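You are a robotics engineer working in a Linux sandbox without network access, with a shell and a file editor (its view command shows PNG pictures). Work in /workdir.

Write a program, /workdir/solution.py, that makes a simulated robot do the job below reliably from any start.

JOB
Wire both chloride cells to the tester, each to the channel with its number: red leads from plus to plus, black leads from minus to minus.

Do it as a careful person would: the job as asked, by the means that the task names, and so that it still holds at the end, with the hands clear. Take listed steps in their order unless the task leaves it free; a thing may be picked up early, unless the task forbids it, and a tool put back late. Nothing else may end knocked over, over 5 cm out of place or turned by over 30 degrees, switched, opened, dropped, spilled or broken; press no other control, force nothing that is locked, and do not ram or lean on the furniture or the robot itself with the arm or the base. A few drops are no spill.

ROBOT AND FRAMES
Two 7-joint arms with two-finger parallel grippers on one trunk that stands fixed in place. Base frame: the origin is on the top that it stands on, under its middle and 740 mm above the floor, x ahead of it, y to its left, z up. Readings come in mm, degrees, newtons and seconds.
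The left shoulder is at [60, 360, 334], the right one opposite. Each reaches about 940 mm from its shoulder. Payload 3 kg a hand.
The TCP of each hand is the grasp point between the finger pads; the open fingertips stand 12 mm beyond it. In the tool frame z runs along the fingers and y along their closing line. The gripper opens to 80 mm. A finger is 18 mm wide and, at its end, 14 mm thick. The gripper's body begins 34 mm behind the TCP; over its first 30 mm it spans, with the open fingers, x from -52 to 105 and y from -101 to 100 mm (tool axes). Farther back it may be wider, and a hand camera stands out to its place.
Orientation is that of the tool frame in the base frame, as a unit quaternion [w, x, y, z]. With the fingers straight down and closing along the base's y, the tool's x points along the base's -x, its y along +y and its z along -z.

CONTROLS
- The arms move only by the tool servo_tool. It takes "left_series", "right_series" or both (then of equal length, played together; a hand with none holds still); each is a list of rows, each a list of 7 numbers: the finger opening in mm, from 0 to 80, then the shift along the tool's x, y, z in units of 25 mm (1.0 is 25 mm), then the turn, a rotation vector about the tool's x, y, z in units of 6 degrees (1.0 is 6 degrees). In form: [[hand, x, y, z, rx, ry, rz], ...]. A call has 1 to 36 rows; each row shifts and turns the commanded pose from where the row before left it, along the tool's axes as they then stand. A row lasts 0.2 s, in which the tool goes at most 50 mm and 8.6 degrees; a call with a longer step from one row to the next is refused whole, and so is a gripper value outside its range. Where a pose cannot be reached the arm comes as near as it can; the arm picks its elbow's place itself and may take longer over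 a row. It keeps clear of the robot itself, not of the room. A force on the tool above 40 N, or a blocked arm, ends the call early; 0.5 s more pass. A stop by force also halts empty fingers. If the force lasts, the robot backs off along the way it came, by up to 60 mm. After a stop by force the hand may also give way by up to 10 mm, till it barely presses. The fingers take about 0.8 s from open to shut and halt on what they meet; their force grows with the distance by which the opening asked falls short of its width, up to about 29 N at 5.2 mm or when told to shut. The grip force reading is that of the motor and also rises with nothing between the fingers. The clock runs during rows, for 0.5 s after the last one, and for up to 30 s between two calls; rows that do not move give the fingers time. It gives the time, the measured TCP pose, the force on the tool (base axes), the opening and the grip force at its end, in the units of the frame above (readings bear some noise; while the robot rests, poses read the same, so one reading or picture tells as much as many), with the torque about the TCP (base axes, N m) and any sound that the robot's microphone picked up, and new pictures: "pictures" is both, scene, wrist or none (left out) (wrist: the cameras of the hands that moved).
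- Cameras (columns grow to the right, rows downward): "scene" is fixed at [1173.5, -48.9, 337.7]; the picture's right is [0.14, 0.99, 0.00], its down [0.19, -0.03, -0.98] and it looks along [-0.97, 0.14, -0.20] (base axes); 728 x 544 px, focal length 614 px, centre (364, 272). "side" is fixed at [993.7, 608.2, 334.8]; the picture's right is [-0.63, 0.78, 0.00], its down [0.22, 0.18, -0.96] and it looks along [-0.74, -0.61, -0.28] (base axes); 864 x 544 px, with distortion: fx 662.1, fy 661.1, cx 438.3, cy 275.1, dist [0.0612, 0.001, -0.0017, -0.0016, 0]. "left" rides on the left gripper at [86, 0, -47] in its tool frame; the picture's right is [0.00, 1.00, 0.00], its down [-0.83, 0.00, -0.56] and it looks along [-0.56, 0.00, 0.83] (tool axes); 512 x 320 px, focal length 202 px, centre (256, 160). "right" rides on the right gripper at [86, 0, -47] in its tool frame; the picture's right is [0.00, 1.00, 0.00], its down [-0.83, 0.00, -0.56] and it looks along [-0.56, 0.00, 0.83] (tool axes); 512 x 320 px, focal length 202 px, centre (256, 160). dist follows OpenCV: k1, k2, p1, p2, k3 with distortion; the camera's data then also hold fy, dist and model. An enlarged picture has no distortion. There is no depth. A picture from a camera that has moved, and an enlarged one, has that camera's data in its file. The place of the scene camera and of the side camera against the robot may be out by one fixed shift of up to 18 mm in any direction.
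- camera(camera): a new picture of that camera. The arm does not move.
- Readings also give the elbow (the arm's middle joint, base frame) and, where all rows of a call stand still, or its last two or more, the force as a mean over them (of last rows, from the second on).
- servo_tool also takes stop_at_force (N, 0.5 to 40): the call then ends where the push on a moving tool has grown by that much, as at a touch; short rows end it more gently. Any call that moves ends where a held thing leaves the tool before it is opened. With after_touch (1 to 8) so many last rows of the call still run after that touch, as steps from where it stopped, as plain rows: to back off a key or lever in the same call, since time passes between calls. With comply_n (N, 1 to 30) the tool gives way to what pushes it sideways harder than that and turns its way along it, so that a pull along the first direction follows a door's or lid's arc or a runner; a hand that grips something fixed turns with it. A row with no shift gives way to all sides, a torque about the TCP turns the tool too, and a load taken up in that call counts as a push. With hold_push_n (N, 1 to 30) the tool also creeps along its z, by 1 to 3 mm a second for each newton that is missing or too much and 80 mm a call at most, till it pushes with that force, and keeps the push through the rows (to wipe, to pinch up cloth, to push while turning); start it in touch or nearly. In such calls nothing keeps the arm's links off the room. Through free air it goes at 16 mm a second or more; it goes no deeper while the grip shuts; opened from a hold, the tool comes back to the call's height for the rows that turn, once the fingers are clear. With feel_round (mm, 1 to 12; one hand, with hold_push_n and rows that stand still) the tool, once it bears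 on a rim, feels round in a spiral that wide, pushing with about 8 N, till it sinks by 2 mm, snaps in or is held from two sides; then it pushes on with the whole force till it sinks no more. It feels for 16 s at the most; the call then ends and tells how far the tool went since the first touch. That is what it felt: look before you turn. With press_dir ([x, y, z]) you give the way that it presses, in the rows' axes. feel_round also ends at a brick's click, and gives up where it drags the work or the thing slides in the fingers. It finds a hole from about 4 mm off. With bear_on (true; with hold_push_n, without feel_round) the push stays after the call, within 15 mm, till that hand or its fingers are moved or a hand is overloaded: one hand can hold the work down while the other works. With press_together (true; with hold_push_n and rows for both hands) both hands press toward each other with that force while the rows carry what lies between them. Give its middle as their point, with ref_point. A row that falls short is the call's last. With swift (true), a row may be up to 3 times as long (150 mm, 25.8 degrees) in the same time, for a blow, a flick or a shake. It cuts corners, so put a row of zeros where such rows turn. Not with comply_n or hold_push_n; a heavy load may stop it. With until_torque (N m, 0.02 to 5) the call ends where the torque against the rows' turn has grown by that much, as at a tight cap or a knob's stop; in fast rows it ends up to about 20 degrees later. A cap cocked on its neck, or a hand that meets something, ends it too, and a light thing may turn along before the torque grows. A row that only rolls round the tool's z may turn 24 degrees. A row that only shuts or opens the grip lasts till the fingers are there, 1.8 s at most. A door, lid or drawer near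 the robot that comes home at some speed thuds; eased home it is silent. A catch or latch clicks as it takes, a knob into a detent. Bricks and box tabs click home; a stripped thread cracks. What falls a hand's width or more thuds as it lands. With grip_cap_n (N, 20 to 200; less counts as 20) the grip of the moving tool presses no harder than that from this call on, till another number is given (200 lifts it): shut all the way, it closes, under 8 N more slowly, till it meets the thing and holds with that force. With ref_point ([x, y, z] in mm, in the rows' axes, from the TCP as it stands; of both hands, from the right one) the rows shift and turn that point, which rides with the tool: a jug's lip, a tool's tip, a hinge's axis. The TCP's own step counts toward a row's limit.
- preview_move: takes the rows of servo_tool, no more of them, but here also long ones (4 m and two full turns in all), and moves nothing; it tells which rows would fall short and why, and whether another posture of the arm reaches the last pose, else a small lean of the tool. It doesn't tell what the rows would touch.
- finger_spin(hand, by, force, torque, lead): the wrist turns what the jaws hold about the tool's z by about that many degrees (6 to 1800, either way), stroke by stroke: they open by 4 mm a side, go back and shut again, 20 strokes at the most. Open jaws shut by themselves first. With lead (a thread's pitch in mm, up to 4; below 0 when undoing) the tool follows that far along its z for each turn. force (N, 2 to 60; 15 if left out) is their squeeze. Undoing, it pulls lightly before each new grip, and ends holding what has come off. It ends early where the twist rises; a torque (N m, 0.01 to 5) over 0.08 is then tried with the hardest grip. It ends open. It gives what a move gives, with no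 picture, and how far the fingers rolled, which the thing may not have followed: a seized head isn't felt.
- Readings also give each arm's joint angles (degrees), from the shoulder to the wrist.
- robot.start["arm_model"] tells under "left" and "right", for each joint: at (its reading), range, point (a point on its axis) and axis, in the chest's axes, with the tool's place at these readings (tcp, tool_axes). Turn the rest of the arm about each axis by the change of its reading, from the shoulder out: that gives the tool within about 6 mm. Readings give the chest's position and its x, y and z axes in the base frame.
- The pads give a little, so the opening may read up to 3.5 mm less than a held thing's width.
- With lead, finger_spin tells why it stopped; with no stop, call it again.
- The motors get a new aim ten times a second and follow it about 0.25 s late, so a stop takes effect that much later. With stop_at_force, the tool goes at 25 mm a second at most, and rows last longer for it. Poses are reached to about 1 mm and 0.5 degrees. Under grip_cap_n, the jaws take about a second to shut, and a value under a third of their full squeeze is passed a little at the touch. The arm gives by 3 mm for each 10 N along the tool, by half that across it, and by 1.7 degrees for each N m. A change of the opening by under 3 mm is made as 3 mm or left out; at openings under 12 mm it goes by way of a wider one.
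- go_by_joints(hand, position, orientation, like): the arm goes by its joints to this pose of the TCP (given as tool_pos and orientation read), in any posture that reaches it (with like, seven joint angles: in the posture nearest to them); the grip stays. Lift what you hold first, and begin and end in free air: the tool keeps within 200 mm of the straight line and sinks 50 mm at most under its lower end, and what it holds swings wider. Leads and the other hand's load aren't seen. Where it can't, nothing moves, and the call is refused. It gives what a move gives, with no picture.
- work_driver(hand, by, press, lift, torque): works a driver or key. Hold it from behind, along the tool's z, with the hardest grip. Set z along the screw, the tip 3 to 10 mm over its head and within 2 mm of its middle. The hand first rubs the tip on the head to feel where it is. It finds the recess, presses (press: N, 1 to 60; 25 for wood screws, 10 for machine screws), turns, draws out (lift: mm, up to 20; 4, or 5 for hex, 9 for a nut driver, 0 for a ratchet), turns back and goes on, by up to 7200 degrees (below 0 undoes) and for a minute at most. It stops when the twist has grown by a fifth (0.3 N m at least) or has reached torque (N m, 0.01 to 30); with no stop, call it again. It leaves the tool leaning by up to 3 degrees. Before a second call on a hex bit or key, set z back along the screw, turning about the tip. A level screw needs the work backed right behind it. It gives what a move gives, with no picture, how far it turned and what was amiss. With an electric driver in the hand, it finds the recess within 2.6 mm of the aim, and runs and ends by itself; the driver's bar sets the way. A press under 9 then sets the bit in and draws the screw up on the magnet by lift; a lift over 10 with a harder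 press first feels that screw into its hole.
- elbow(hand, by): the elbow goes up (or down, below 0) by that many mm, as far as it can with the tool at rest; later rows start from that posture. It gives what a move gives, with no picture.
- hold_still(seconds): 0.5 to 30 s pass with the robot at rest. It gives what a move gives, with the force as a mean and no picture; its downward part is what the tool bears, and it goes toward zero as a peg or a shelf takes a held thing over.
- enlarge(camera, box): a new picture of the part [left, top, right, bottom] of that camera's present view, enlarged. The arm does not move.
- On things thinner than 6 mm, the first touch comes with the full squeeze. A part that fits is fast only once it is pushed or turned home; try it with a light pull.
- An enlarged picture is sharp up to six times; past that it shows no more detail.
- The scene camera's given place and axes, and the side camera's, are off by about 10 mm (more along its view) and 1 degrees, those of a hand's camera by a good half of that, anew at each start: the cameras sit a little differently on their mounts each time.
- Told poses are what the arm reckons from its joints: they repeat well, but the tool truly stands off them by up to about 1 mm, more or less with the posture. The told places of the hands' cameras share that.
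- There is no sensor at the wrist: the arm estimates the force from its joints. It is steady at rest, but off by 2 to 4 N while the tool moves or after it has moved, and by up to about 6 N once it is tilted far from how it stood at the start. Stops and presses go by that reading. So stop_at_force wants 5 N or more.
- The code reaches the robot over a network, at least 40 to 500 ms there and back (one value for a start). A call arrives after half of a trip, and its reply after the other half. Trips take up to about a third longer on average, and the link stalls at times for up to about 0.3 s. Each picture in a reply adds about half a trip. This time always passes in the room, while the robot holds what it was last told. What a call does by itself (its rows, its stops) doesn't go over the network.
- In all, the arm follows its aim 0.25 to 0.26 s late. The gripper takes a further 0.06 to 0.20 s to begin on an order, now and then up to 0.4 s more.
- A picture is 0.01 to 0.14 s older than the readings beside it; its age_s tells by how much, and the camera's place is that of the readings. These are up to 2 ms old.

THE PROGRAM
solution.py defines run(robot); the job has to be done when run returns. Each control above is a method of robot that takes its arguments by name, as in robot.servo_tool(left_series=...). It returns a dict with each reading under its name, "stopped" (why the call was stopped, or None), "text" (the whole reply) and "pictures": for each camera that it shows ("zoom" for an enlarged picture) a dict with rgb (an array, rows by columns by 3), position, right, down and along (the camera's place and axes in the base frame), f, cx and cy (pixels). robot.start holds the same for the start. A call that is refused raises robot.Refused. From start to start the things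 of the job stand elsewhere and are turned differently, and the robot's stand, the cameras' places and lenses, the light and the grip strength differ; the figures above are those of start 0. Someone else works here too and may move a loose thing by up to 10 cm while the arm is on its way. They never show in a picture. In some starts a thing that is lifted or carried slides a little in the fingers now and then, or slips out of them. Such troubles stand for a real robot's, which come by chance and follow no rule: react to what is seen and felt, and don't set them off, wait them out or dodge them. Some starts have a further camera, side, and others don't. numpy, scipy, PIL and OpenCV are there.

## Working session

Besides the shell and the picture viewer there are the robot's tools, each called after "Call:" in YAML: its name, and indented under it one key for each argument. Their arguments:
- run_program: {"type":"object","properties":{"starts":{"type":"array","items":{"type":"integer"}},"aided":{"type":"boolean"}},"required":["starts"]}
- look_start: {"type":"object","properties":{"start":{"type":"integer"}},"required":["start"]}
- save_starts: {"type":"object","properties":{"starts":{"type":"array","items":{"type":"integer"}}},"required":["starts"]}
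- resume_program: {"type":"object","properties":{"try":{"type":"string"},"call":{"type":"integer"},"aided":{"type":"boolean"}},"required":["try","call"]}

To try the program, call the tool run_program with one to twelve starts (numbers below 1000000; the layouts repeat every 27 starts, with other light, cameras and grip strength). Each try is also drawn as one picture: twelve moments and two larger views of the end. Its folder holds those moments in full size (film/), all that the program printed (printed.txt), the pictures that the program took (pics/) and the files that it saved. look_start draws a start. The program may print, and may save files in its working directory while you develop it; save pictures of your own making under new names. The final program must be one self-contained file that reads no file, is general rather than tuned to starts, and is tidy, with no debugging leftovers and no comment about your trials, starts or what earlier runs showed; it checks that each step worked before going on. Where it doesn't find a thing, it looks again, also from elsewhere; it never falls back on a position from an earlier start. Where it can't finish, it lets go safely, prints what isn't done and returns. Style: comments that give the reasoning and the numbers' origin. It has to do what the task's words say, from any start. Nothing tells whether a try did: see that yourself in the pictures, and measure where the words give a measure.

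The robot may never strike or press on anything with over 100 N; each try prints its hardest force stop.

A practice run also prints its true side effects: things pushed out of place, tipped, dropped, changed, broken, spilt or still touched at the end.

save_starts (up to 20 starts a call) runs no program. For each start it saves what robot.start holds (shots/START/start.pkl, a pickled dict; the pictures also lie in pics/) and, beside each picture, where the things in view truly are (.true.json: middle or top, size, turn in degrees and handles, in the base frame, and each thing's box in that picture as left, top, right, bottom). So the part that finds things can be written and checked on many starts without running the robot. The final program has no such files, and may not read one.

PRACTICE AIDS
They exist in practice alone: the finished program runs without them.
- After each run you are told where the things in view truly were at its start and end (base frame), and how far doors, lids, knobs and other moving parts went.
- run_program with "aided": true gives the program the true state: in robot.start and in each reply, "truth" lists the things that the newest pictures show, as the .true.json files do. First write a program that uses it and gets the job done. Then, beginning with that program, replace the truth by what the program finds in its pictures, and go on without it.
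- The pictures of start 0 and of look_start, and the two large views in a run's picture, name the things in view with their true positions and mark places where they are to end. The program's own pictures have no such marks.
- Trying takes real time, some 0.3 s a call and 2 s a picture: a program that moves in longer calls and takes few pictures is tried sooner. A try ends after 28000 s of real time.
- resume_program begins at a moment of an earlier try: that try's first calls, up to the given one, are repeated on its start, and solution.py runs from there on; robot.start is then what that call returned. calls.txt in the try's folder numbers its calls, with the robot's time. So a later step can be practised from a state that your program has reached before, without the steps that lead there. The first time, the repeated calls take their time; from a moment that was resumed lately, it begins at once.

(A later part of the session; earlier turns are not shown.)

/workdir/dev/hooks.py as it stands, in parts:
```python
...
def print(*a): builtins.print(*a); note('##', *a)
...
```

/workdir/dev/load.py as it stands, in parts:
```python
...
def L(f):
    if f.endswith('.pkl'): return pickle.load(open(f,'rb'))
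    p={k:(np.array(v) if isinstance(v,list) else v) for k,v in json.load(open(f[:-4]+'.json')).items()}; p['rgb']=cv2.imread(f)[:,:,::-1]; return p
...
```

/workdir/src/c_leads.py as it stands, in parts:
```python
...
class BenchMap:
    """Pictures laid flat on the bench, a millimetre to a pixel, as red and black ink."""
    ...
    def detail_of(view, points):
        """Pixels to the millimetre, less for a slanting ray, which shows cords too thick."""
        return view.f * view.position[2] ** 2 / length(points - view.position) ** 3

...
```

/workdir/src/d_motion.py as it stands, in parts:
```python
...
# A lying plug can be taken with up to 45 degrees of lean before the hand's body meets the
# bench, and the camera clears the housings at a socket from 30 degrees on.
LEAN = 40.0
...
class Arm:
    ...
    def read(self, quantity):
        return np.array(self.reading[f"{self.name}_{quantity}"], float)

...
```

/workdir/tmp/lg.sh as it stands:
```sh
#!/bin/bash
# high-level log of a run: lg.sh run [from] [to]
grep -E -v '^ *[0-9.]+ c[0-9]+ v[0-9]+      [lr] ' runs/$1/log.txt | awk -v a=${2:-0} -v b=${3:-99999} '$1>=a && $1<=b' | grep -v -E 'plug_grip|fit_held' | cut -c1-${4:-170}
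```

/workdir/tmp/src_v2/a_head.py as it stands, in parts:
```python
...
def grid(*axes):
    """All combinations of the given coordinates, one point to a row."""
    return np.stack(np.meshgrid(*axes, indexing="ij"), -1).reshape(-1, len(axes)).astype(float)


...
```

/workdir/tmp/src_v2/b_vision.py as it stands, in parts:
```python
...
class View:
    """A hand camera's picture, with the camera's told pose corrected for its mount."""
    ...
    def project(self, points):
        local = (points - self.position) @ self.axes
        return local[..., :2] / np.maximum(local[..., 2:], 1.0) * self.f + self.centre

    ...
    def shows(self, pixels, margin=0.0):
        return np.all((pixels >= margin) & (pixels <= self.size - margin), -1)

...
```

```bash
cd /workdir && ls runs/020_start28 | grep -v pkl; ls runs/020_start28/film; tmp/lg.sh 020_start28 0 9999 150 | grep -v -E 'loose_ends|follow_housing|in_the_way.*None' | head -100
```

```text
calls.txt
film
film.png
log.txt
m021.png
m027.png
m028.png
m034.png
m036.png
m039.png
m046.png
m049.png
m051.png
m053.png
m062.png
m068.png
m069.png
m075.png
m076.png
m078.png
m085.png
pics
printed.txt
solution.py
00_0s.png
01_27s.png
02_59s.png
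03_91s.png
04_115s.png
05_147s.png
06_204s.png
07_261s.png
08_330s.png
09_408s.png
10_540s.png
11_659s.png
  18.4 c12 v5 calibrate [[view, view, view, view], H[319.3 144.6   0. ]] -> [[ 0.6 -3.8 -2.2 -0.1  0.2  0.2], H[315.8 149.9  -0. ]]
  22.8 c16 v7 find_cell [-1] -> [H[221.5 -81.3  24.2], view]
  35.7 c25 v11 calibrate [[view, view, view, view], H[315.8 149.9  -0. ]] -> [[ 4.  -1.3 -8.7  0.1 -0.3 -0.3], H[314.1 149.    0.2]]
  40.7 c29 v13 find_cell [1] -> [H[318.  402.4  -9.9], view]
  40.7 c29 v13 survey [] -> None
  59.2 c40 v18 relocate [H[221.5 -81.3  24.2]] -> None
  60.5 c42 v19 relocate [H[221.3 -81.8  24.2]] -> None
  84.5 c50 v20 relocate [H[ 233.5 -144.5   -0.1]] -> None
  84.5 c50 v20 drag [H[221.2 -81.7  24.2], H[ 226.9 -148.1    0.2]] -> None
  87.0 c52 v21 find_lead [Wire(cell 1 minus)] -> [map[3, 37, 37], [Plug(b [338.8 -75.4] -24 s0.97), Plug(b [393.5  44. ] -30 s0.87)]]
  90.7 c54 v22 hover_look [map[3, 37, 37], Plug(b [393.5  44. ] -30 s0.87)] -> [Plug(b [393.1  44. ] -30 s1.00), True]
  96.3 c57 v22 pinch [Pose([414.5  31.4  15. ] y-30 l40), [10.4, 13.6]] -> None
 102.7 c61 v24 line_up [channel 1 minus, [13.5 -0.7 22.4]] -> [13.1  0.1 22. ]
 106.9 c64 v24 find_hole [channel 1 minus, [13.1  0.1 22. ]] -> None
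 119.6 c70 v24 push_home [channel 1 minus, [13.1  0.1 22. ]] -> True
 123.9 c75 v26 inspect [channel 1 minus] -> -0.8
 123.9 c75 v26 confirm [channel 1 minus] -> None
 126.5 c77 v27 find_lead [Wire(cell 1 minus)] -> [map[3, 3, 26, 26], [Plug(b [337.6 -79.9] -6 s0.99)]]
 126.5 c77 v27 in_the_way [map[3, 3, 26, 26], Wire(cell 1 minus)] -> [Plug(r [402.8 -31.6] 24 s1.00), Wire(cell 1 plus)]
 129.1 c79 v28 find_lead [Wire(cell 1 plus)] -> [map[1, 21, 22], [Plug(r [357.8 101.4] 12 s1.00), Plug(r [402.8 -31.6] 24 s1.00)]]
 133.0 c81 v29 hover_look [map[1, 21, 22], Plug(r [402.8 -31.6] 24 s1.00)] -> [Plug(r [402.1 -31.7] 25 s1.00), True]
 139.3 c84 v29 pinch [Pose([424.5 -21.   15. ] y25 l40), [10.4, 13.6]] -> None
 149.7 c88 v31 line_up [cell 1 plus, [14.2  0.  23.2]] -> [13.9  0.4 22.9]
 153.9 c91 v31 find_hole [cell 1 plus, [13.9  0.4 22.9]] -> None
 162.1 c96 v31 push_home [cell 1 plus, [13.9  0.4 22.9]] -> True
 168.4 c101 v33 inspect [cell 1 plus] -> -0.5
 168.4 c101 v33 confirm [cell 1 plus] -> None
 171.2 c103 v34 find_lead [Wire(cell 1 minus)] -> [map[8, 29, 32], [Plug(b [333.5 -81.5] 0 s0.93)]]
 171.2 c103 v34 in_the_way [map[8, 29, 32], Wire(cell 1 minus)] -> [Plug(r [348.8 -95.6] 24 s0.77), Wire(cell 1 plus)]
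 171.2 c103 v34 in_the_way [map[8, 29, 32], Wire(cell 1 plus)] -> [Plug(b [333.5 -81.5] 0 s0.93), Wire(cell 1 minus)]
 174.5 c105 v35 hover_look [map[8, 29, 32], Plug(r [348.8 -95.6] 24 s0.77)] -> [Plug(r [386.8 -80.9] -162 s0.80), False]
 174.5 c105 v35 tug_grip [map[8, 29, 32], Plug(r [386.8 -80.9] -162 s0.80)] -> [Pose([365.4 -85.5  14.4] y-12 l20), 18, 180, [-24.7  -8.    0. ]]
 174.5 c105 v35 free_place [map[8, 29, 32], Wire(cell 1 plus), [420.  112.8], 18, -90.0, 20.0] -> Pose([ 484.  -106.9   14.4] y-90 l20)
 180.9 c108 v35 pinch [Pose([365.4 -85.5  14.4] y-12 l20), [2, 25]] -> None
 196.9 c113 v35 tug [map[8, 29, 32], Wire(cell 1 plus), Plug(r [386.8 -80.9] -162 s0.80)] -> None
 200.7 c115 v36 find_lead [Wire(cell 1 minus)] -> [map[6, 25, 31], [Plug(b [429.4 -91.5] -42 s0.99)]]
 203.9 c117 v37 hover_look [map[6, 25, 31], Plug(b [429.4 -91.5] -42 s0.99)] -> [Plug(b [429.7 -93.6] -39 s1.00), True]
 209.2 c120 v37 pinch [Pose([ 449.  -109.2   15. ] y-39 l40), [10.4, 13.6]] -> None
 211.2 c121 v37 line_up [cell 1 minus, [13.5  0.3 22.4]] !! the right hand was stopped: stopped in row 3 (right hand): the held thing left the tool; t
 213.1 c122 v37 free_place [map[6, 25, 31], Wire(cell 1 minus), [ 348.5 -191.2   45. ], 24.0, 0.0, 40.0] -> Pose([ 378.8 -177.2   15. ] y0 l40)
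 226.0 c126 v37 lay_back [map[6, 25, 31], Wire(cell 1 minus), cell 1 minus] -> None
 226.0 c126 v37 ## connect: the right hand was stopped: stopped in row 3 (right hand): the held thing left the tool; the commanded pose is now the mea
 227.5 c128 v38 relocate [H[ 238.3 -144.3    0.3]] -> None
 229.8 c130 v39 find_lead [Wire(cell 1 minus)] -> [map[5, 25, 31], [Plug(b [424.4 -92.7] -36 s1.00)]]
 233.4 c132 v40 hover_look [map[5, 25, 31], Plug(b [424.4 -92.7] -36 s1.00)] -> [Plug(b [424.5 -93.5] -37 s1.00), True]
 239.0 c135 v40 pinch [Pose([ 444.4 -108.4   15. ] y-37 l40), [10.4, 13.6]] -> None
 250.2 c139 v42 line_up [cell 1 minus, [13.2 -0.5 22.7]] -> [13.1  0.1 22.6]
 253.5 c141 v42 find_hole [cell 1 minus, [13.1  0.1 22.6]] -> None
 262.2 c147 v42 push_home [cell 1 minus, [13.1  0.1 22.6]] -> True
 266.7 c152 v44 inspect [cell 1 minus] -> -0.8
 266.7 c152 v44 confirm [cell 1 minus] -> None
 268.6 c154 v45 relocate [H[ 238.3 -144.1    0.2]] -> None
 270.9 c156 v46 find_lead [Wire(cell 1 plus)] -> [map[4], [Plug(r [ 549.3 -105.6] 126 s0.99)]]
 274.6 c158 v47 hover_look [map[4], Plug(r [ 549.3 -105.6] 126 s0.99)] -> [Plug(r [ 548.7 -106.6] 126 s1.00), True]
 274.6 c158 v47 tug_grip [map[4], Plug(r [ 548.7 -106.6] 126 s1.00)] -> [Pose([520.1 -69.9  14.4] y96 l20), 50.0, 0, [-32.6  45.5   0. ]]
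 274.6 c158 v47 free_place [map[4], Wire(cell 1 plus), [470.  112.8], 50.0, 0.0, 20.0] -> Pose([469.6  56.8  14.4] y0 l20)
 282.6 c162 v47 pinch [Pose([520.1 -69.9  14.4] y96 l20), [2, 25]] !! the fingers did not get hold of the lead
 282.6 c162 v47 tug [map[4], Wire(cell 1 plus), Plug(r [ 548.7 -106.6] 126 s1.00)] !! the fingers did not get hold of the lead
 282.6 c162 v47 ## connect: the fingers did not get hold of the lead
 286.6 c164 v48 relocate [H[ 238.1 -144.2    0.2]] -> None
 289.1 c166 v49 find_lead [Wire(cell 1 plus)] -> [map[4, 43, 47], [Plug(r [ 549.3 -109.6] 126 s1.00)]]
 293.2 c168 v50 hover_look [map[4, 43, 47], Plug(r [ 549.3 -109.6] 126 s1.00)] -> [Plug(r [ 548.4 -107.8] 126 s1.00), True]
 293.2 c168 v50 tug_grip [map[4, 43, 47], Plug(r [ 548.4 -107.8] 126 s1.00)] -> [Pose([516.2 -63.6  14.4] y-54 l20), 50.0, 180, [-33.2  45.1   0. ]]
 293.2 c168 v50 free_place [map[4, 43, 47], Wire(cell 1 plus), [470.  112.8], 50.0, -90.0, 20.0] -> Pose([488.   33.1  14.4] y-90 l20)
 302.5 c171 v50 pinch [Pose([516.2 -63.6  14.4] y-54 l20), [2, 25]] -> None
 316.7 c176 v50 tug [map[4, 43, 47], Wire(cell 1 plus), Plug(r [ 548.4 -107.8] 126 s1.00)] -> None
 320.4 c178 v51 find_lead [Wire(cell 1 plus)] -> [map[5, 17, 18, 44], [Plug(r [520.5  -4.6] 132 s0.99)]]
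 324.8 c180 v52 hover_look [map[5, 17, 18, 44], Plug(r [520.5  -4.6] 132 s0.99)] -> [Plug(r [522.1  -5.5] 134 s1.00), True]
 324.8 c180 v52 tug_grip [map[5, 17, 18, 44], Plug(r [522.1  -5.5] 134 s1.00)] -> [Pose([484.6  34.1  14.4] y-46 l20), 50.0, 180, [-38.8  40.4   0. ]]
 324.8 c180 v52 free_place [map[5, 17, 18, 44], Wire(cell 1 plus), [470.  112.8], 50.0, -90.0, 20.0] -> Pose([530.  -92.9  14.4] y-90 l20)
 333.6 c183 v52 pinch [Pose([484.6  34.1  14.4] y-46 l20), [2, 25]] -> None
 352.8 c188 v52 tug [map[5, 17, 18, 44], Wire(cell 1 plus), Plug(r [522.1  -5.5] 134 s1.00)] -> None
 356.6 c190 v53 find_lead [Wire(cell 1 plus)] -> [map[4], [Plug(r [ 530.1 -146.4] 96 s0.99)]]
 360.0 c192 v54 hover_look [map[4], Plug(r [ 530.1 -146.4] 96 s0.99)] -> [Plug(r [ 530.4 -147.6] 95 s1.00), True]
 366.8 c195 v54 pinch [Pose([ 528.2 -122.9   15. ] y95 l40), [10.4, 13.6]] -> None
 382.9 c199 v56 line_up [channel 1 plus, [12.8  0.3 22. ]] -> [11.7 -0.2 21.1]
 392.1 c206 v56 find_hole [channel 1 plus, [11.7 -0.2 21.1]] -> None
 406.1 c213 v56 push_home [channel 1 plus, [11.7 -0.2 21.1]] -> True
 410.8 c218 v58 inspect [channel 1 plus] -> -0.8
 410.8 c218 v58 confirm [channel 1 plus] -> None
 418.5 c221 v59 relocate [H[318.  402.4  -9.9]] -> None
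 420.5 c223 v60 relocate [H[318.2 402.5  -9.9]] -> None
 432.2 c231 v61 relocate [H[319.  405.4  -8.4]] -> None
 432.2 c231 v61 drag [H[318.2 402.6  -9.9], H[318.7 405.9  -6.9]] -> None
 434.3 c233 v62 find_lead [Wire(channel 2 minus)] -> [map[], [Plug(b [361.8 217.6] -12 s1.00), Plug(b [385.8 337.6] -12 s0.94)]]
 437.2 c235 v63 hover_look [map[], Plug(b [385.8 337.6] -12 s0.94)] -> [Plug(b [389.6 333.8] -5 s1.00), True]
 442.4 c238 v63 pinch [Pose([414.3 331.9  15. ] y-5 l40), [10.4, 13.6]] -> None
 448.9 c242 v65 line_up [cell 2 minus, [13.5  0.  22.7]] -> [13.6 -1.  22.9]
 454.1 c246 v65 find_hole [cell 2 minus, [13.6 -1.  22.9]] -> None
 468.2 c253 v65 push_home [cell 2 minus, [13.6 -1.  22.9]] -> True
 472.7 c258 v67 inspect [cell 2 minus] -> -0.8
 472.7 c258 v67 confirm [cell 2 minus] -> None
 475.1 c260 v68 find_lead [Wire(channel 2 minus)] -> [map[], [Plug(b [361.8 215.6] -12 s1.00)]]
 475.1 c260 v68 in_the_way [map[], Wire(channel 2 minus)] -> [Plug(r [473.8 261.6] -12 s1.00), Wire(channel 2 plus)]
 476.6 c262 v69 find_lead [Wire(channel 2 plus)] -> [map[], [Plug(r [473.8 261.6] -12 s1.00), Plug(r [495.6 360.1] -6 s0.97)]]
 479.2 c264 v70 hover_look [map[], Plug(r [495.6 360.1] -6 s0.97)] -> [Plug(r [497.6 356.8] -6 s1.00), True]
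 484.3 c267 v70 pinch [Pose([522.3 354.5  15. ] y-6 l40), [10.4, 13.6]] -> None
 495.2 c271 v72 line_up [cell 2 plus, [13.3 -0.8 22.5]] -> [13.6 -1.  22.8]
 498.6 c273 v72 find_hole [cell 2 plus, [13.6 -1.  22.8]] -> None
 510.5 c278 v72 push_home [cell 2 plus, [13.6 -1.  22.8]] -> True
```

```bash
cd /workdir && cat tmp/view.py; cat dev/load.py; ls runs/020_start28/*.pkl | tail -22; python tmp/view.py tmp/o.png 3 runs/020_start28/v027* runs/020_start28/v034* runs/020_start28/v036* runs/020_start28/v039* runs/020_start28/v046* runs/020_start28/v049* runs/020_start28/v051* runs/020_start28/v053* runs/020_start28/v057*
```

```text
import pickle,cv2,numpy as np,sys
out=sys.argv[1]; cols=int(sys.argv[2]); ims=[]
for f in sys.argv[3:]:
    if f.endswith('.pkl'): im=pickle.load(open(f,'rb'))['rgb'][:,:,::-1].copy()
    else: im=cv2.imread(f)
    cv2.putText(im,f.split('/')[-1],(5,15),0,0.5,(0,255,255),1)
    ims.append(im)
H=max(i.shape[0] for i in ims); W=max(i.shape[1] for i in ims)
ims=[cv2.copyMakeBorder(i,0,H-i.shape[0],0,W-i.shape[1],0) for i in ims]
while len(ims)%cols: ims.append(ims[0]*0)
cv2.imwrite(out,np.vstack([np.hstack(ims[i:i+cols]) for i in range(0,len(ims),cols)]))
import glob,json,pickle,sys,os,time
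for _f in sorted(glob.glob('/workdir/src/*.py')): exec(compile(open(_f).read(),_f,'exec'))
np.set_printoptions(suppress=True,linewidth=200,precision=2)
def L(f):
    if f.endswith('.pkl'): return pickle.load(open(f,'rb'))
    p={k:(np.array(v) if isinstance(v,list) else v) for k,v in json.load(open(f[:-4]+'.json')).items()}; p['rgb']=cv2.imread(f)[:,:,::-1]; return p
Z6=np.zeros(6)
runs/020_start28/v085_map_bench.pkl
runs/020_start28/v086_hover_look.pkl
runs/020_start28/v087_follow_housing.pkl
runs/020_start28/v088_line_up.pkl
runs/020_start28/v089_follow_housing.pkl
runs/020_start28/v090_inspect.pkl
runs/020_start28/v091_follow_housing.pkl
runs/020_start28/v092_inspect.pkl
runs/020_start28/v093_follow_housing.pkl
runs/020_start28/v094_inspect.pkl
runs/020_start28/v095_follow_housing.pkl
runs/020_start28/v096_inspect.pkl
runs/020_start28/v097_follow_housing.pkl
runs/020_start28/v098_inspect.pkl
runs/020_start28/v099_follow_housing.pkl
runs/020_start28/v100_inspect.pkl
runs/020_start28/v101_follow_housing.pkl
runs/020_start28/v102_inspect.pkl
runs/020_start28/v103_follow_housing.pkl
runs/020_start28/v104_inspect.pkl
runs/020_start28/v105_follow_housing.pkl
runs/020_start28/v106_inspect.pkl
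```

View /workdir/tmp/o.png

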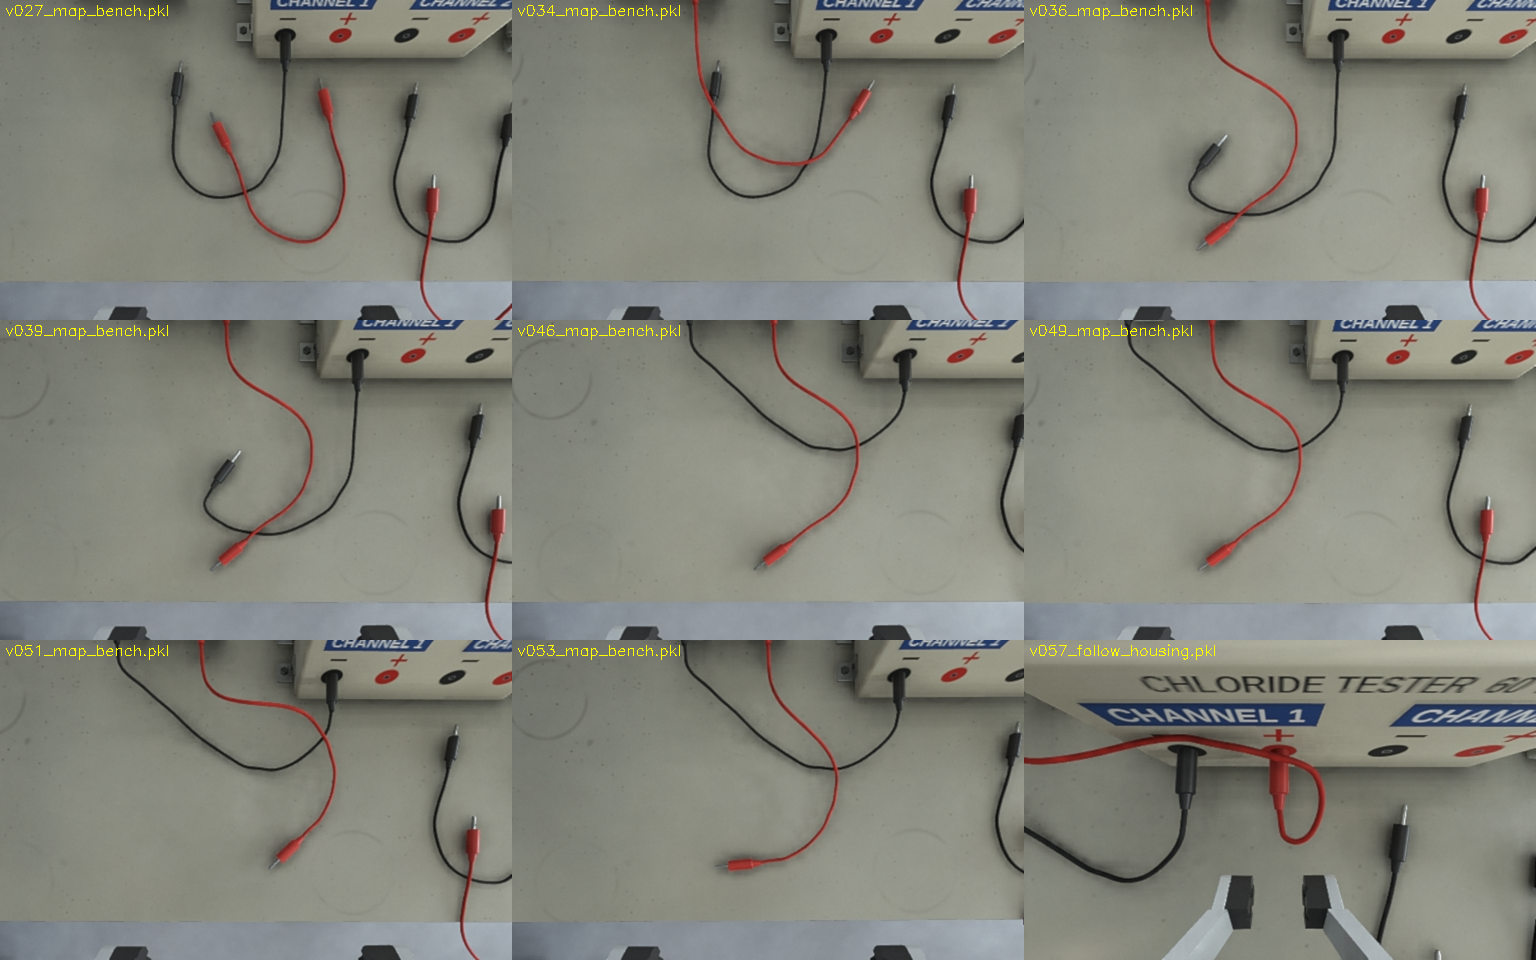

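```bash
cd /workdir && R=runs/020_start29; python tmp/view.py tmp/o.png 3 $R/v026* $R/v027* $R/v039* $R/v040* $R/v041* $R/v045* $R/v050* $R/v052* $R/v061*
```

```text
(no output)
```

View /workdir/tmp/o.png

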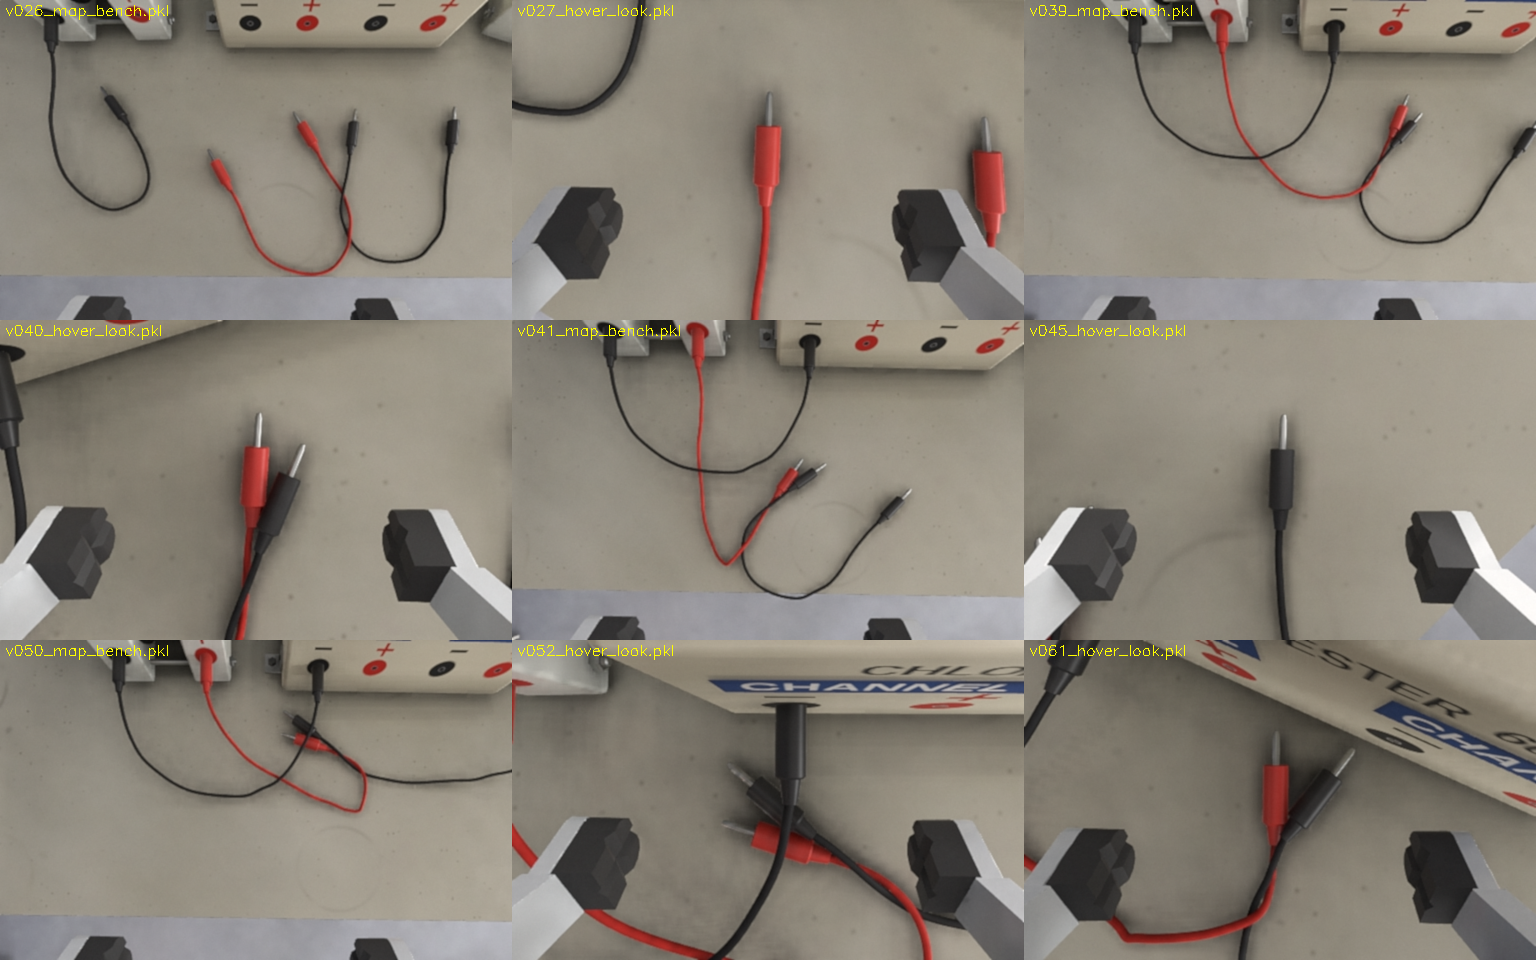

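```bash
cd /workdir && ls runs | tr '\n' ' '; cat > tmp/initial.py <<'E'
exec(open('dev/load.py').read())
import re
best={}
for d in sorted(glob.glob('runs/0*_start*')):
    s=int(d.split('start')[1]); 
    fs=sorted(glob.glob(d+'/v*_map_bench.pkl'))[:4]
    if len(fs)==4 and int(fs[3].split('/v')[1][:3])-int(fs[0].split('/v')[1][:3])==3 and int(d[5:8])>=15: best[s%27]=fs
ims=[]
for k in sorted(best):
    b=BenchMap(); flat=np.zeros((*b.SIZE,3),np.float32); det=np.zeros(b.SIZE)
    for f in best[k]:
        p=L(f); v=View(p,p['mount'])
        pts=grid(*(o+np.arange(n)+.5 for o,n in zip(b.ORIGIN,b.SIZE)),[5.]).reshape(*b.SIZE,3)
        px=v.project(pts); d=b.detail_of(v,pts)*v.shows(px,1)
        im=cv2.remap(v.rgb.astype(np.float32),(px-.5).astype(np.float32),None,cv2.INTER_CUBIC)
        m=d>det; flat[m]=im[m]; det[m]=d[m]
    ty=[h for t,h in p['housings'] if t][0][1]
    c=int(ty+760)
    im=flat[170:480,max(c-470,0):max(c-470,0)+940].clip(0,255).astype(np.uint8)[:,:,::-1].copy()
    cv2.putText(im,str(k),(5,30),0,1,(0,255,255),2); ims.append(im)
print(sorted(best))
while len(ims)%10: ims.append(ims[0]*0)
for j in range(0,len(ims),10):
    cv2.imwrite(f'tmp/init{j//10}.png',np.vstack([np.hstack(ims[i:i+2]) for i in range(j,j+10,2)]))
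E
python tmp/initial.py
```

```text
002_start0 003_start0 004_start0 005_start0 006_start1 006_start11 006_start13 006_start15 006_start4 006_start9 007_start0 008_start0 009_start1 010_start0 011_start0 012_start0 013_start0 014_start0 015_start0 015_start1 016_start0 016_start1 017_start0 017_start1 017_start2 017_start3 017_start5 017_start6 018_start0 018_start1 018_start2 018_start3 018_start4 018_start5 019_start10 019_start11 019_start12 019_start13 019_start14 019_start15 019_start16 019_start17 019_start6 019_start7 019_start8 019_start9 020_start10 020_start15 020_start18 020_start19 020_start28 020_start29 020_start30 020_start31 020_start32 020_start34 020_start36 020_start6 [0, 1, 2, 3, 4, 5, 6, 7, 8, 9, 10, 11, 12, 13, 14, 15, 16, 17, 18, 19]
```

View /workdir/tmp/init0.png

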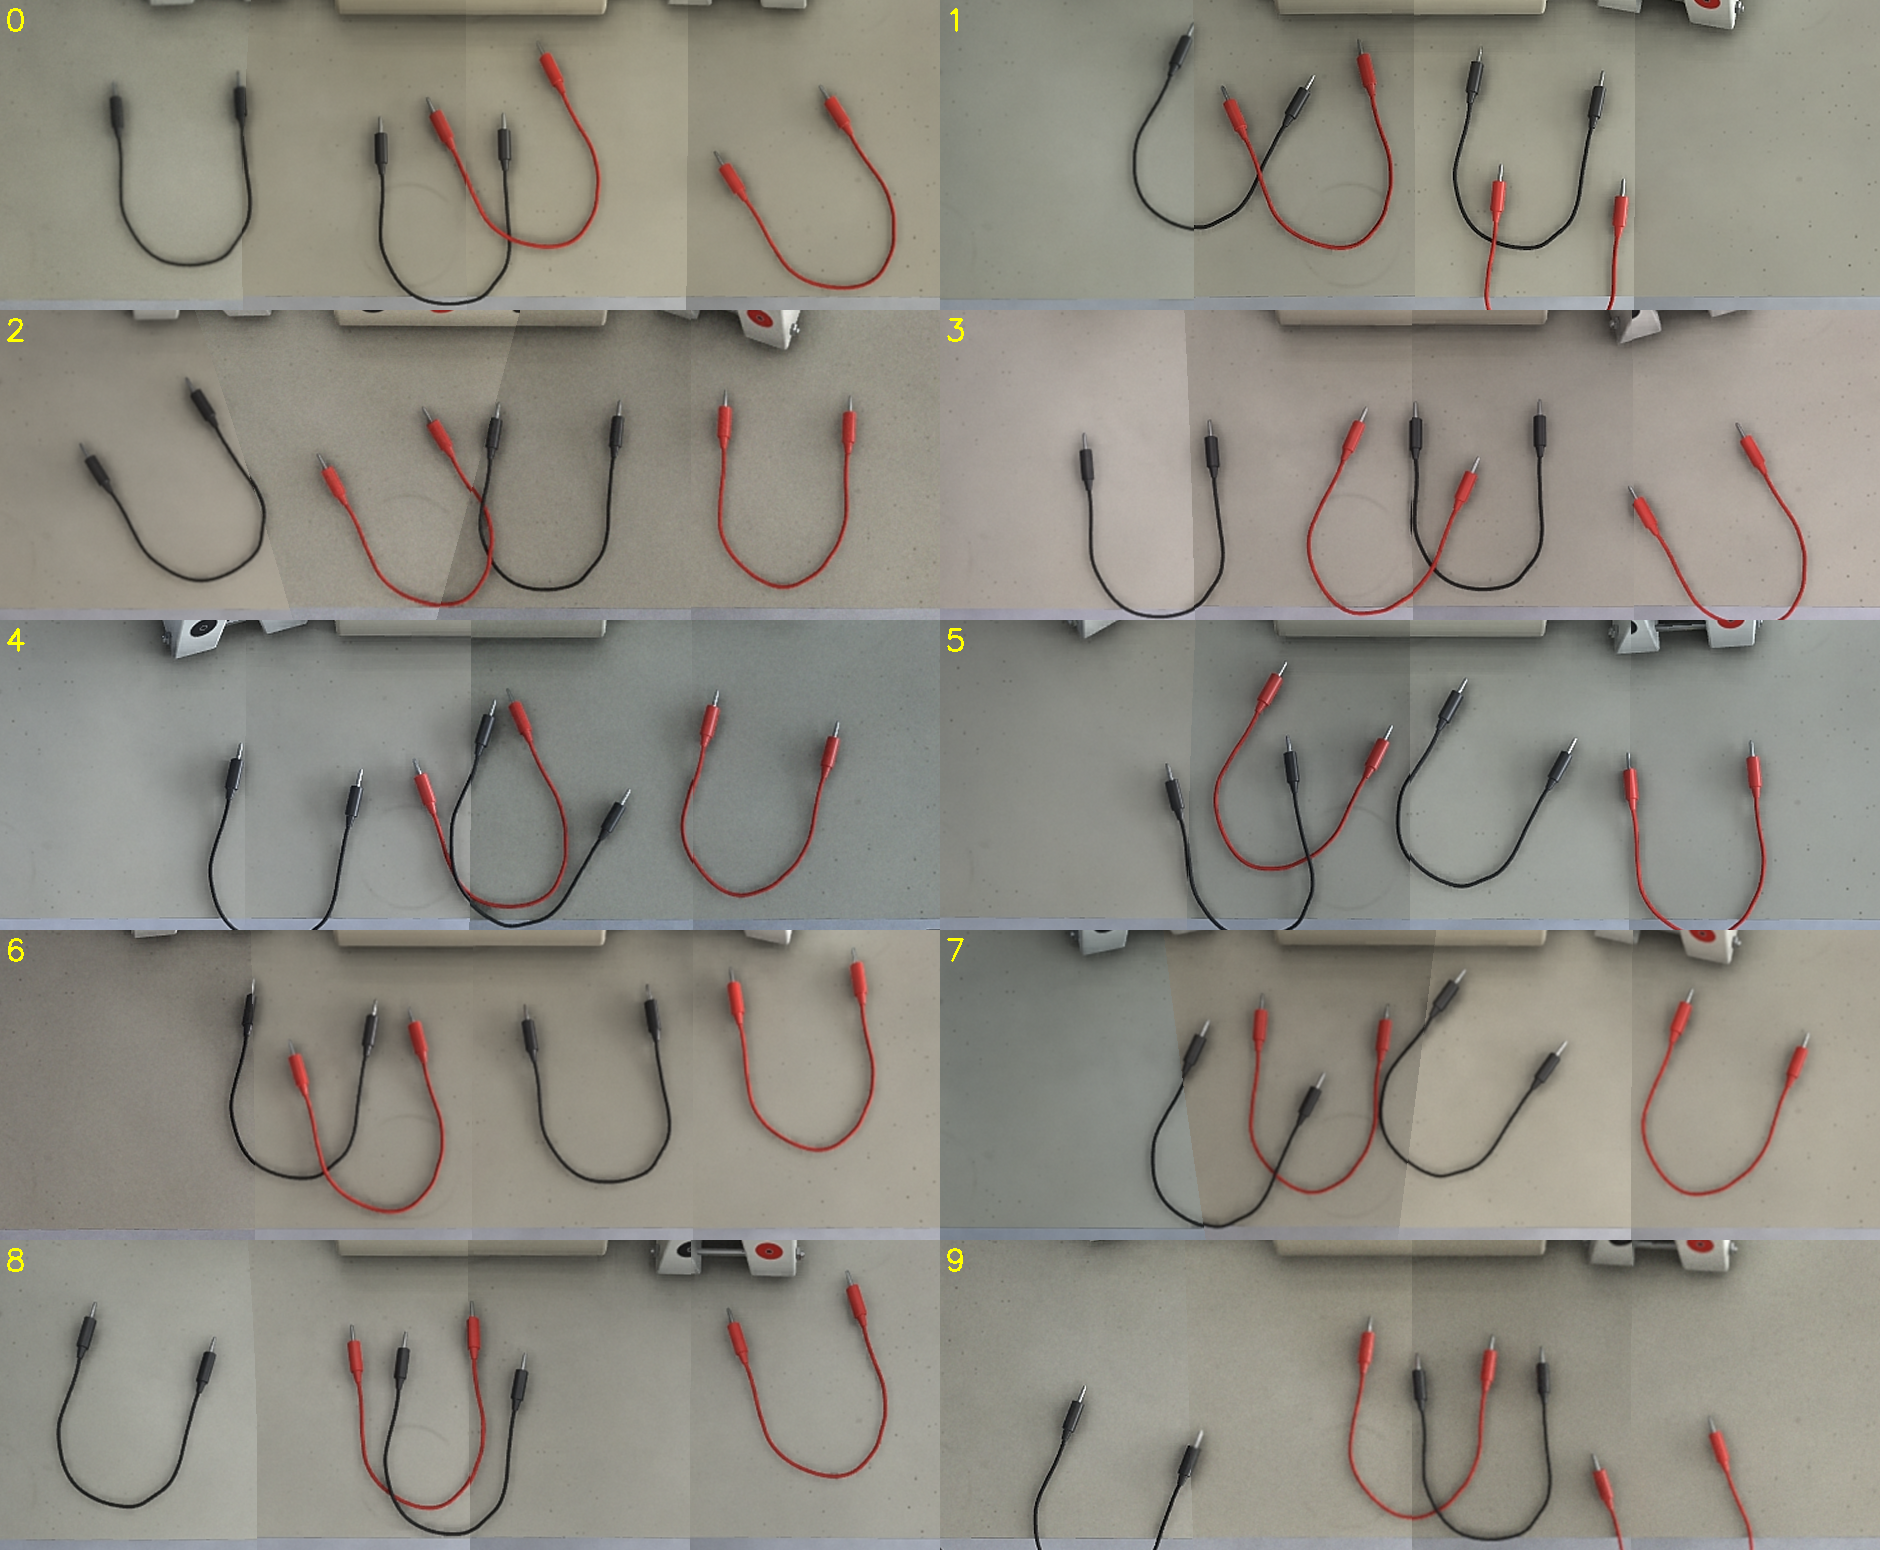

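View /workdir/tmp/init1.png

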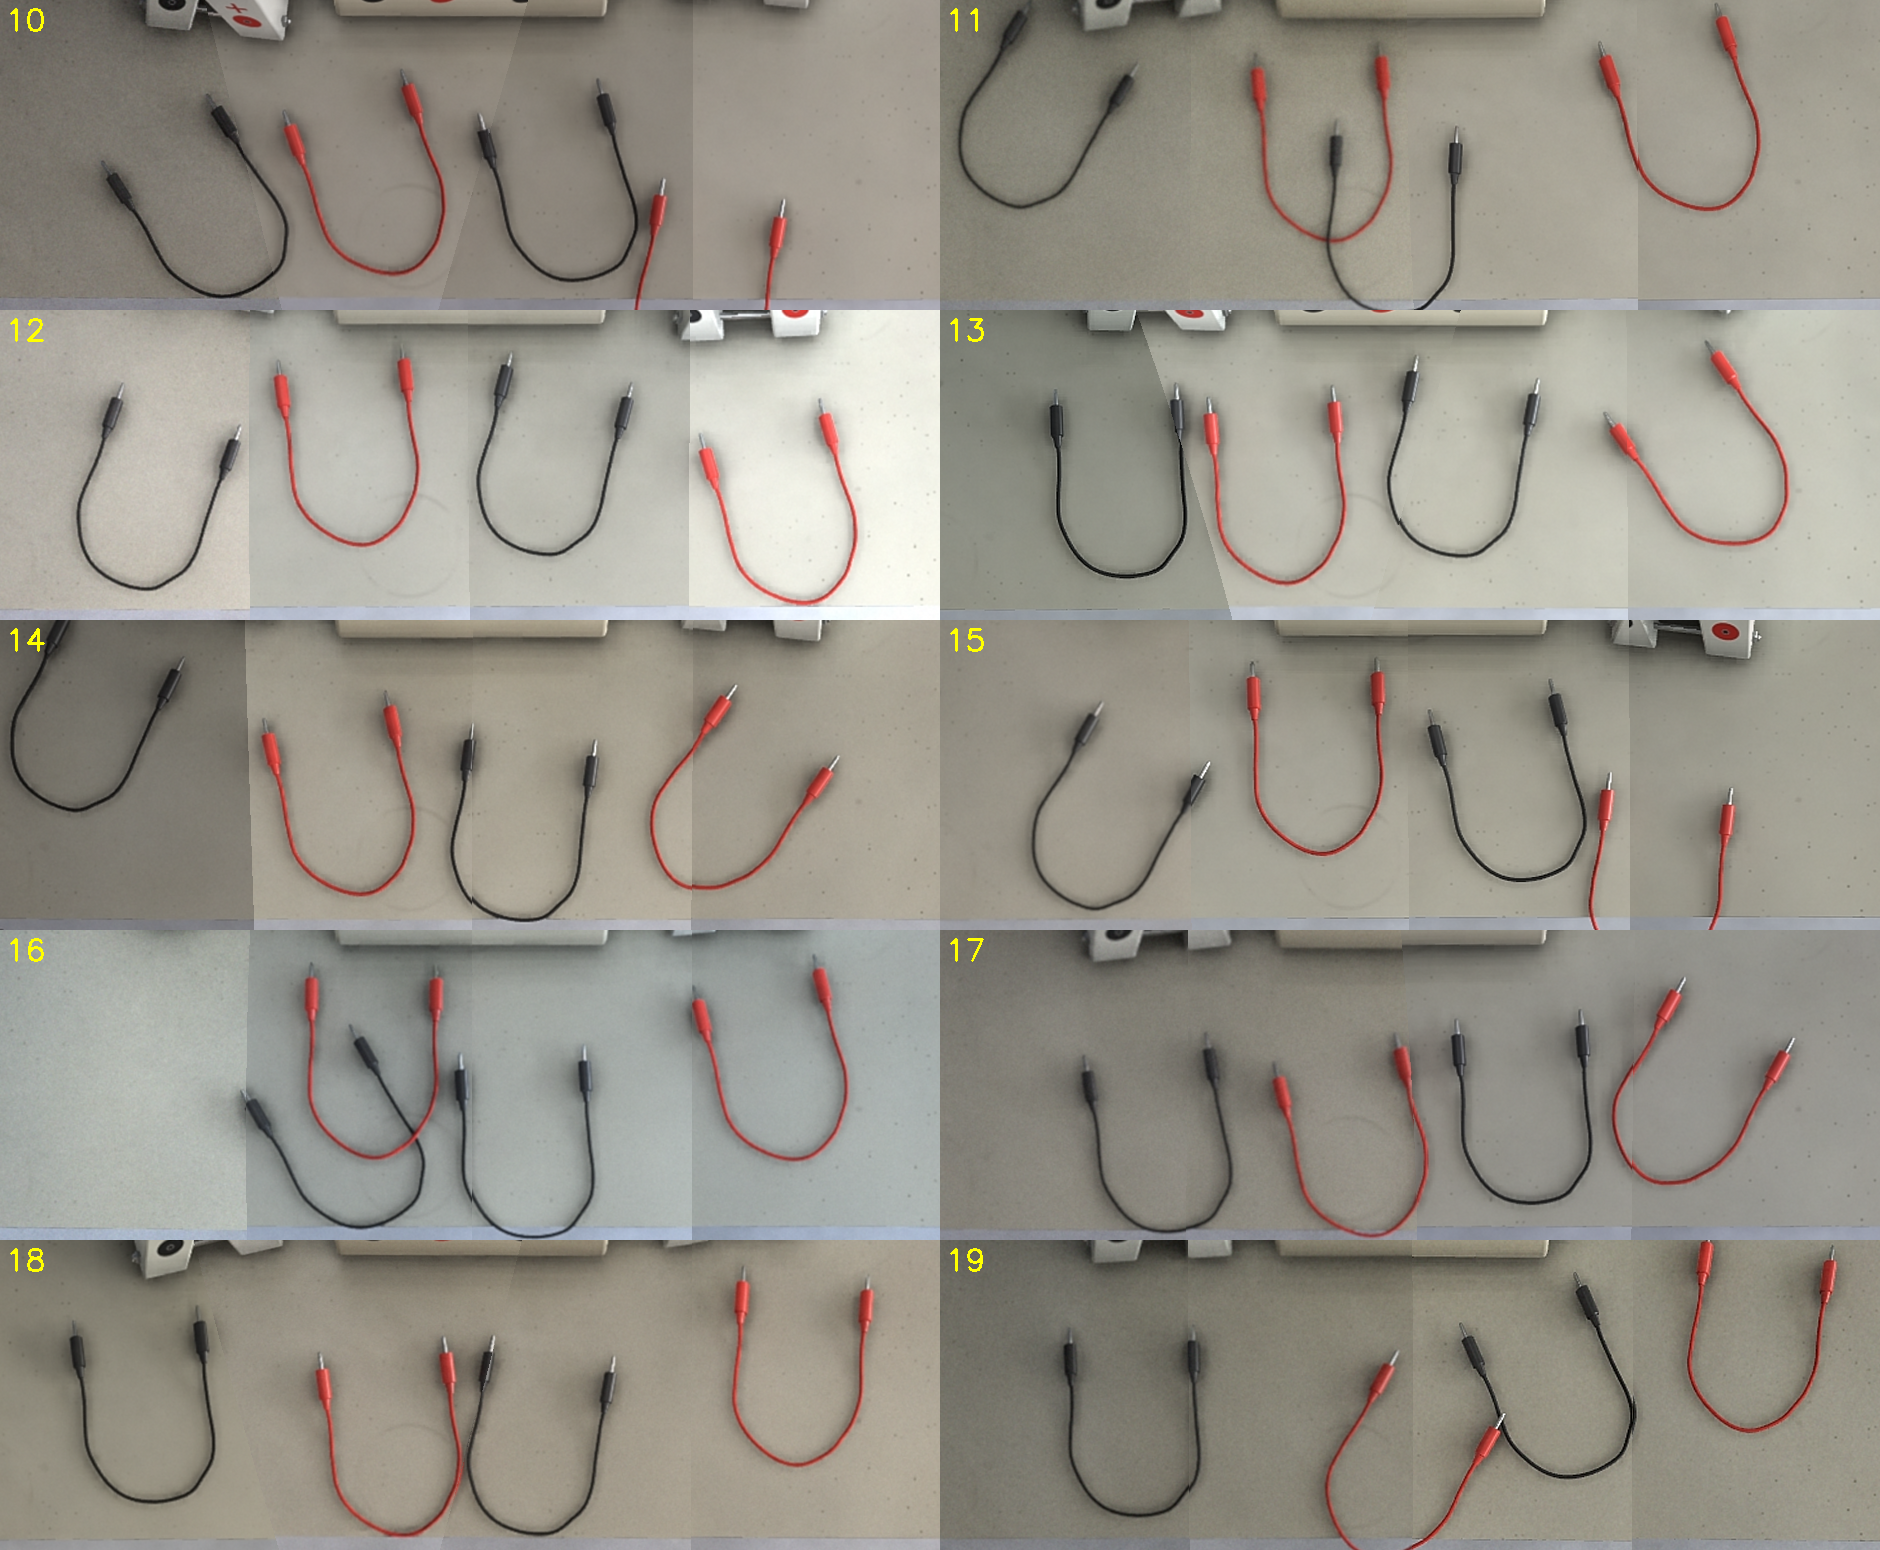

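```bash
cd /workdir && cat tmp/t_push.py | head -50; cat build.sh; sed -n 160,172p runs/020_start29/calls.txt | cut -c1-150; cat src/b_vision.py | sed -n 1,70p
```

```text
import re,glob,numpy as np,sys
np.set_printoptions(suppress=True,precision=1,linewidth=200)
R=[]
for f in sorted(sum((glob.glob(f'runs/{a}_start*/log.txt') for a in sys.argv[1:]),[])):
    cur=[];last=None
    for line in open(f):
        m=re.search(r' ([lr]) (\w+)<(\w+)\S* \d+ \[(.*?)\] y(\S+) l(\S+) w(\S+) F \[(.*?)\](.*)',line)
        if m:
            rec=(m[2],np.array(m[4].split(),float),float(m[5]),np.array(m[8].split(),float),'snap' in m[9])
            if m[3]=='push_home': cur.append(rec)
            elif m[3]=='find_hole': last=rec
        elif ' push_home [' in line and cur:
            ok='!!' not in line
            c,s=np.cos(np.radians(last[2])),np.sin(np.radians(last[2])); T=np.array([[c,s,0],[-s,c,0],[0,0,1]])
            pre=cur[-2] if len(cur)>1 else last
            R.append([ok,sum(r[0]=='twist' for r in cur),*(T@last[3]),*(T@pre[3]),(T@(cur[-1][1]-last[1]))[0]])
            if not ok or R[-1][1]>2: print(f,np.array(R[-1]))
            cur=[]
R=np.array(R); print(len(R),'ok',R[:,0].sum(),'twists',np.bincount(R[:,1].astype(int))); print(R.mean(0)); print(R.std(0))
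for k in range(5): print(k,R[R[:,1]==k].mean(0))
#!/bin/bash
cd /workdir
if [ "$1" = final ]; then cat src/*.py > solution.py; else cat src/*.py dev/hooks.py $1 > solution.py; fi
python -c "import solution" && wc -l solution.py; rm -rf __pycache__
160 292.8 s servo_tool
161 294.4 s servo_tool
162 295.5 s servo_tool
163 295.6 s camera
164 295.7 s enlarge
165 299.0 s servo_tool
166 299.1 s enlarge
167 302.2 s servo_tool
168 302.2 s enlarge
169 305.6 s servo_tool
170 305.7 s enlarge
171 312.0 s servo_tool
172 313.9 s servo_tool


# ------------------------------------------------------------------------------ pictures

class View:
    """A hand camera's picture, with the camera's told pose corrected for its mount."""

    def __init__(self, picture, mount):
        self.rgb = np.asarray(picture["rgb"], np.float32)
        self.f = picture["f"]
        self.centre = np.array([picture["cx"], picture["cy"]])
        self.size = np.array(self.rgb.shape[1::-1])
        u, _, vt = np.linalg.svd(np.stack([picture["right"], picture["down"], picture["along"]], 1))
        self.told = np.asarray(picture["position"], float), u @ vt
        self.set_mount(mount)
        # A lens blurs light, not its gamma code, so edges lie true only in linear light.
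        # Green is low on red, black and blue alike and high on bench and housings.
        self.light = cv2.GaussianBlur((self.rgb[..., 1] / 255) ** 2.3, (0, 0), 0.7)

    def set_mount(self, mount):
        """mount: the camera's shift and turn from its told pose, in its own axes."""
        position, axes = self.told
        self.position = position + axes @ mount[:3]
        self.axes = axes @ Rotation.from_rotvec(np.radians(mount[3:6])).as_matrix()

    def project(self, points):
        local = (points - self.position) @ self.axes
        return local[..., :2] / np.maximum(local[..., 2:], 1.0) * self.f + self.centre

    def at_height(self, pixels, z):
        """Where the rays through these pixels meet the level z."""
        flat = (np.asarray(pixels, float) - self.centre) / self.f
        rays = np.concatenate([flat, np.ones_like(flat[..., :1])], -1) @ self.axes.T
        return self.position + rays * (z - self.position[2]) / np.minimum(rays[..., 2:], -1e-3)

    def shows(self, pixels, margin=0.0):
        return np.all((pixels >= margin) & (pixels <= self.size - margin), -1)

    def outline(self, points, tangents, outward):
        """A contour in space as pixels, and its outward normals in the picture."""
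        pixels = self.project(points)
        along = unit(self.project(points + 0.1 * tangents) - pixels)
        normals = along[:, ::-1] * [1, -1]
        side = np.sum((self.project(points + 0.1 * outward) - pixels) * normals, 1)
        return self, pixels, normals * np.where(side < 0, -1, 1)[:, None]

    def balanced(self):
        """The picture over its median colour: bench and housings, which fill it, become 1."""
        return self.rgb / np.median(self.rgb[::4, ::4].reshape(-1, 3), 0)


def sample(image, pixels, order=1):
    """Pixel coordinates count from the picture's corner, so centres lie at halves."""
    return map_coordinates(image, [pixels[..., 1] - 0.5, pixels[..., 0] - 0.5], order=order, mode="nearest")


def ramp(values, low, high):
    return np.clip((values - low) / (high - low), 0, 1)


def excess(a, b):
    """By how much one colour channel exceeds another, whatever the brightness."""
    return (a - b) / (a + b + 0.1)


def find_edges(view, pixels, normals, reach):
    """The steepest step from dark to light along each normal: its offset, and if it is real."""
    step = 0.5
    offsets = np.arange(-reach - 2.0, reach + 2.01, step)
    profiles = sample(view.light, pixels[:, None] + normals[:, None] * offsets[:, None], order=3)
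```

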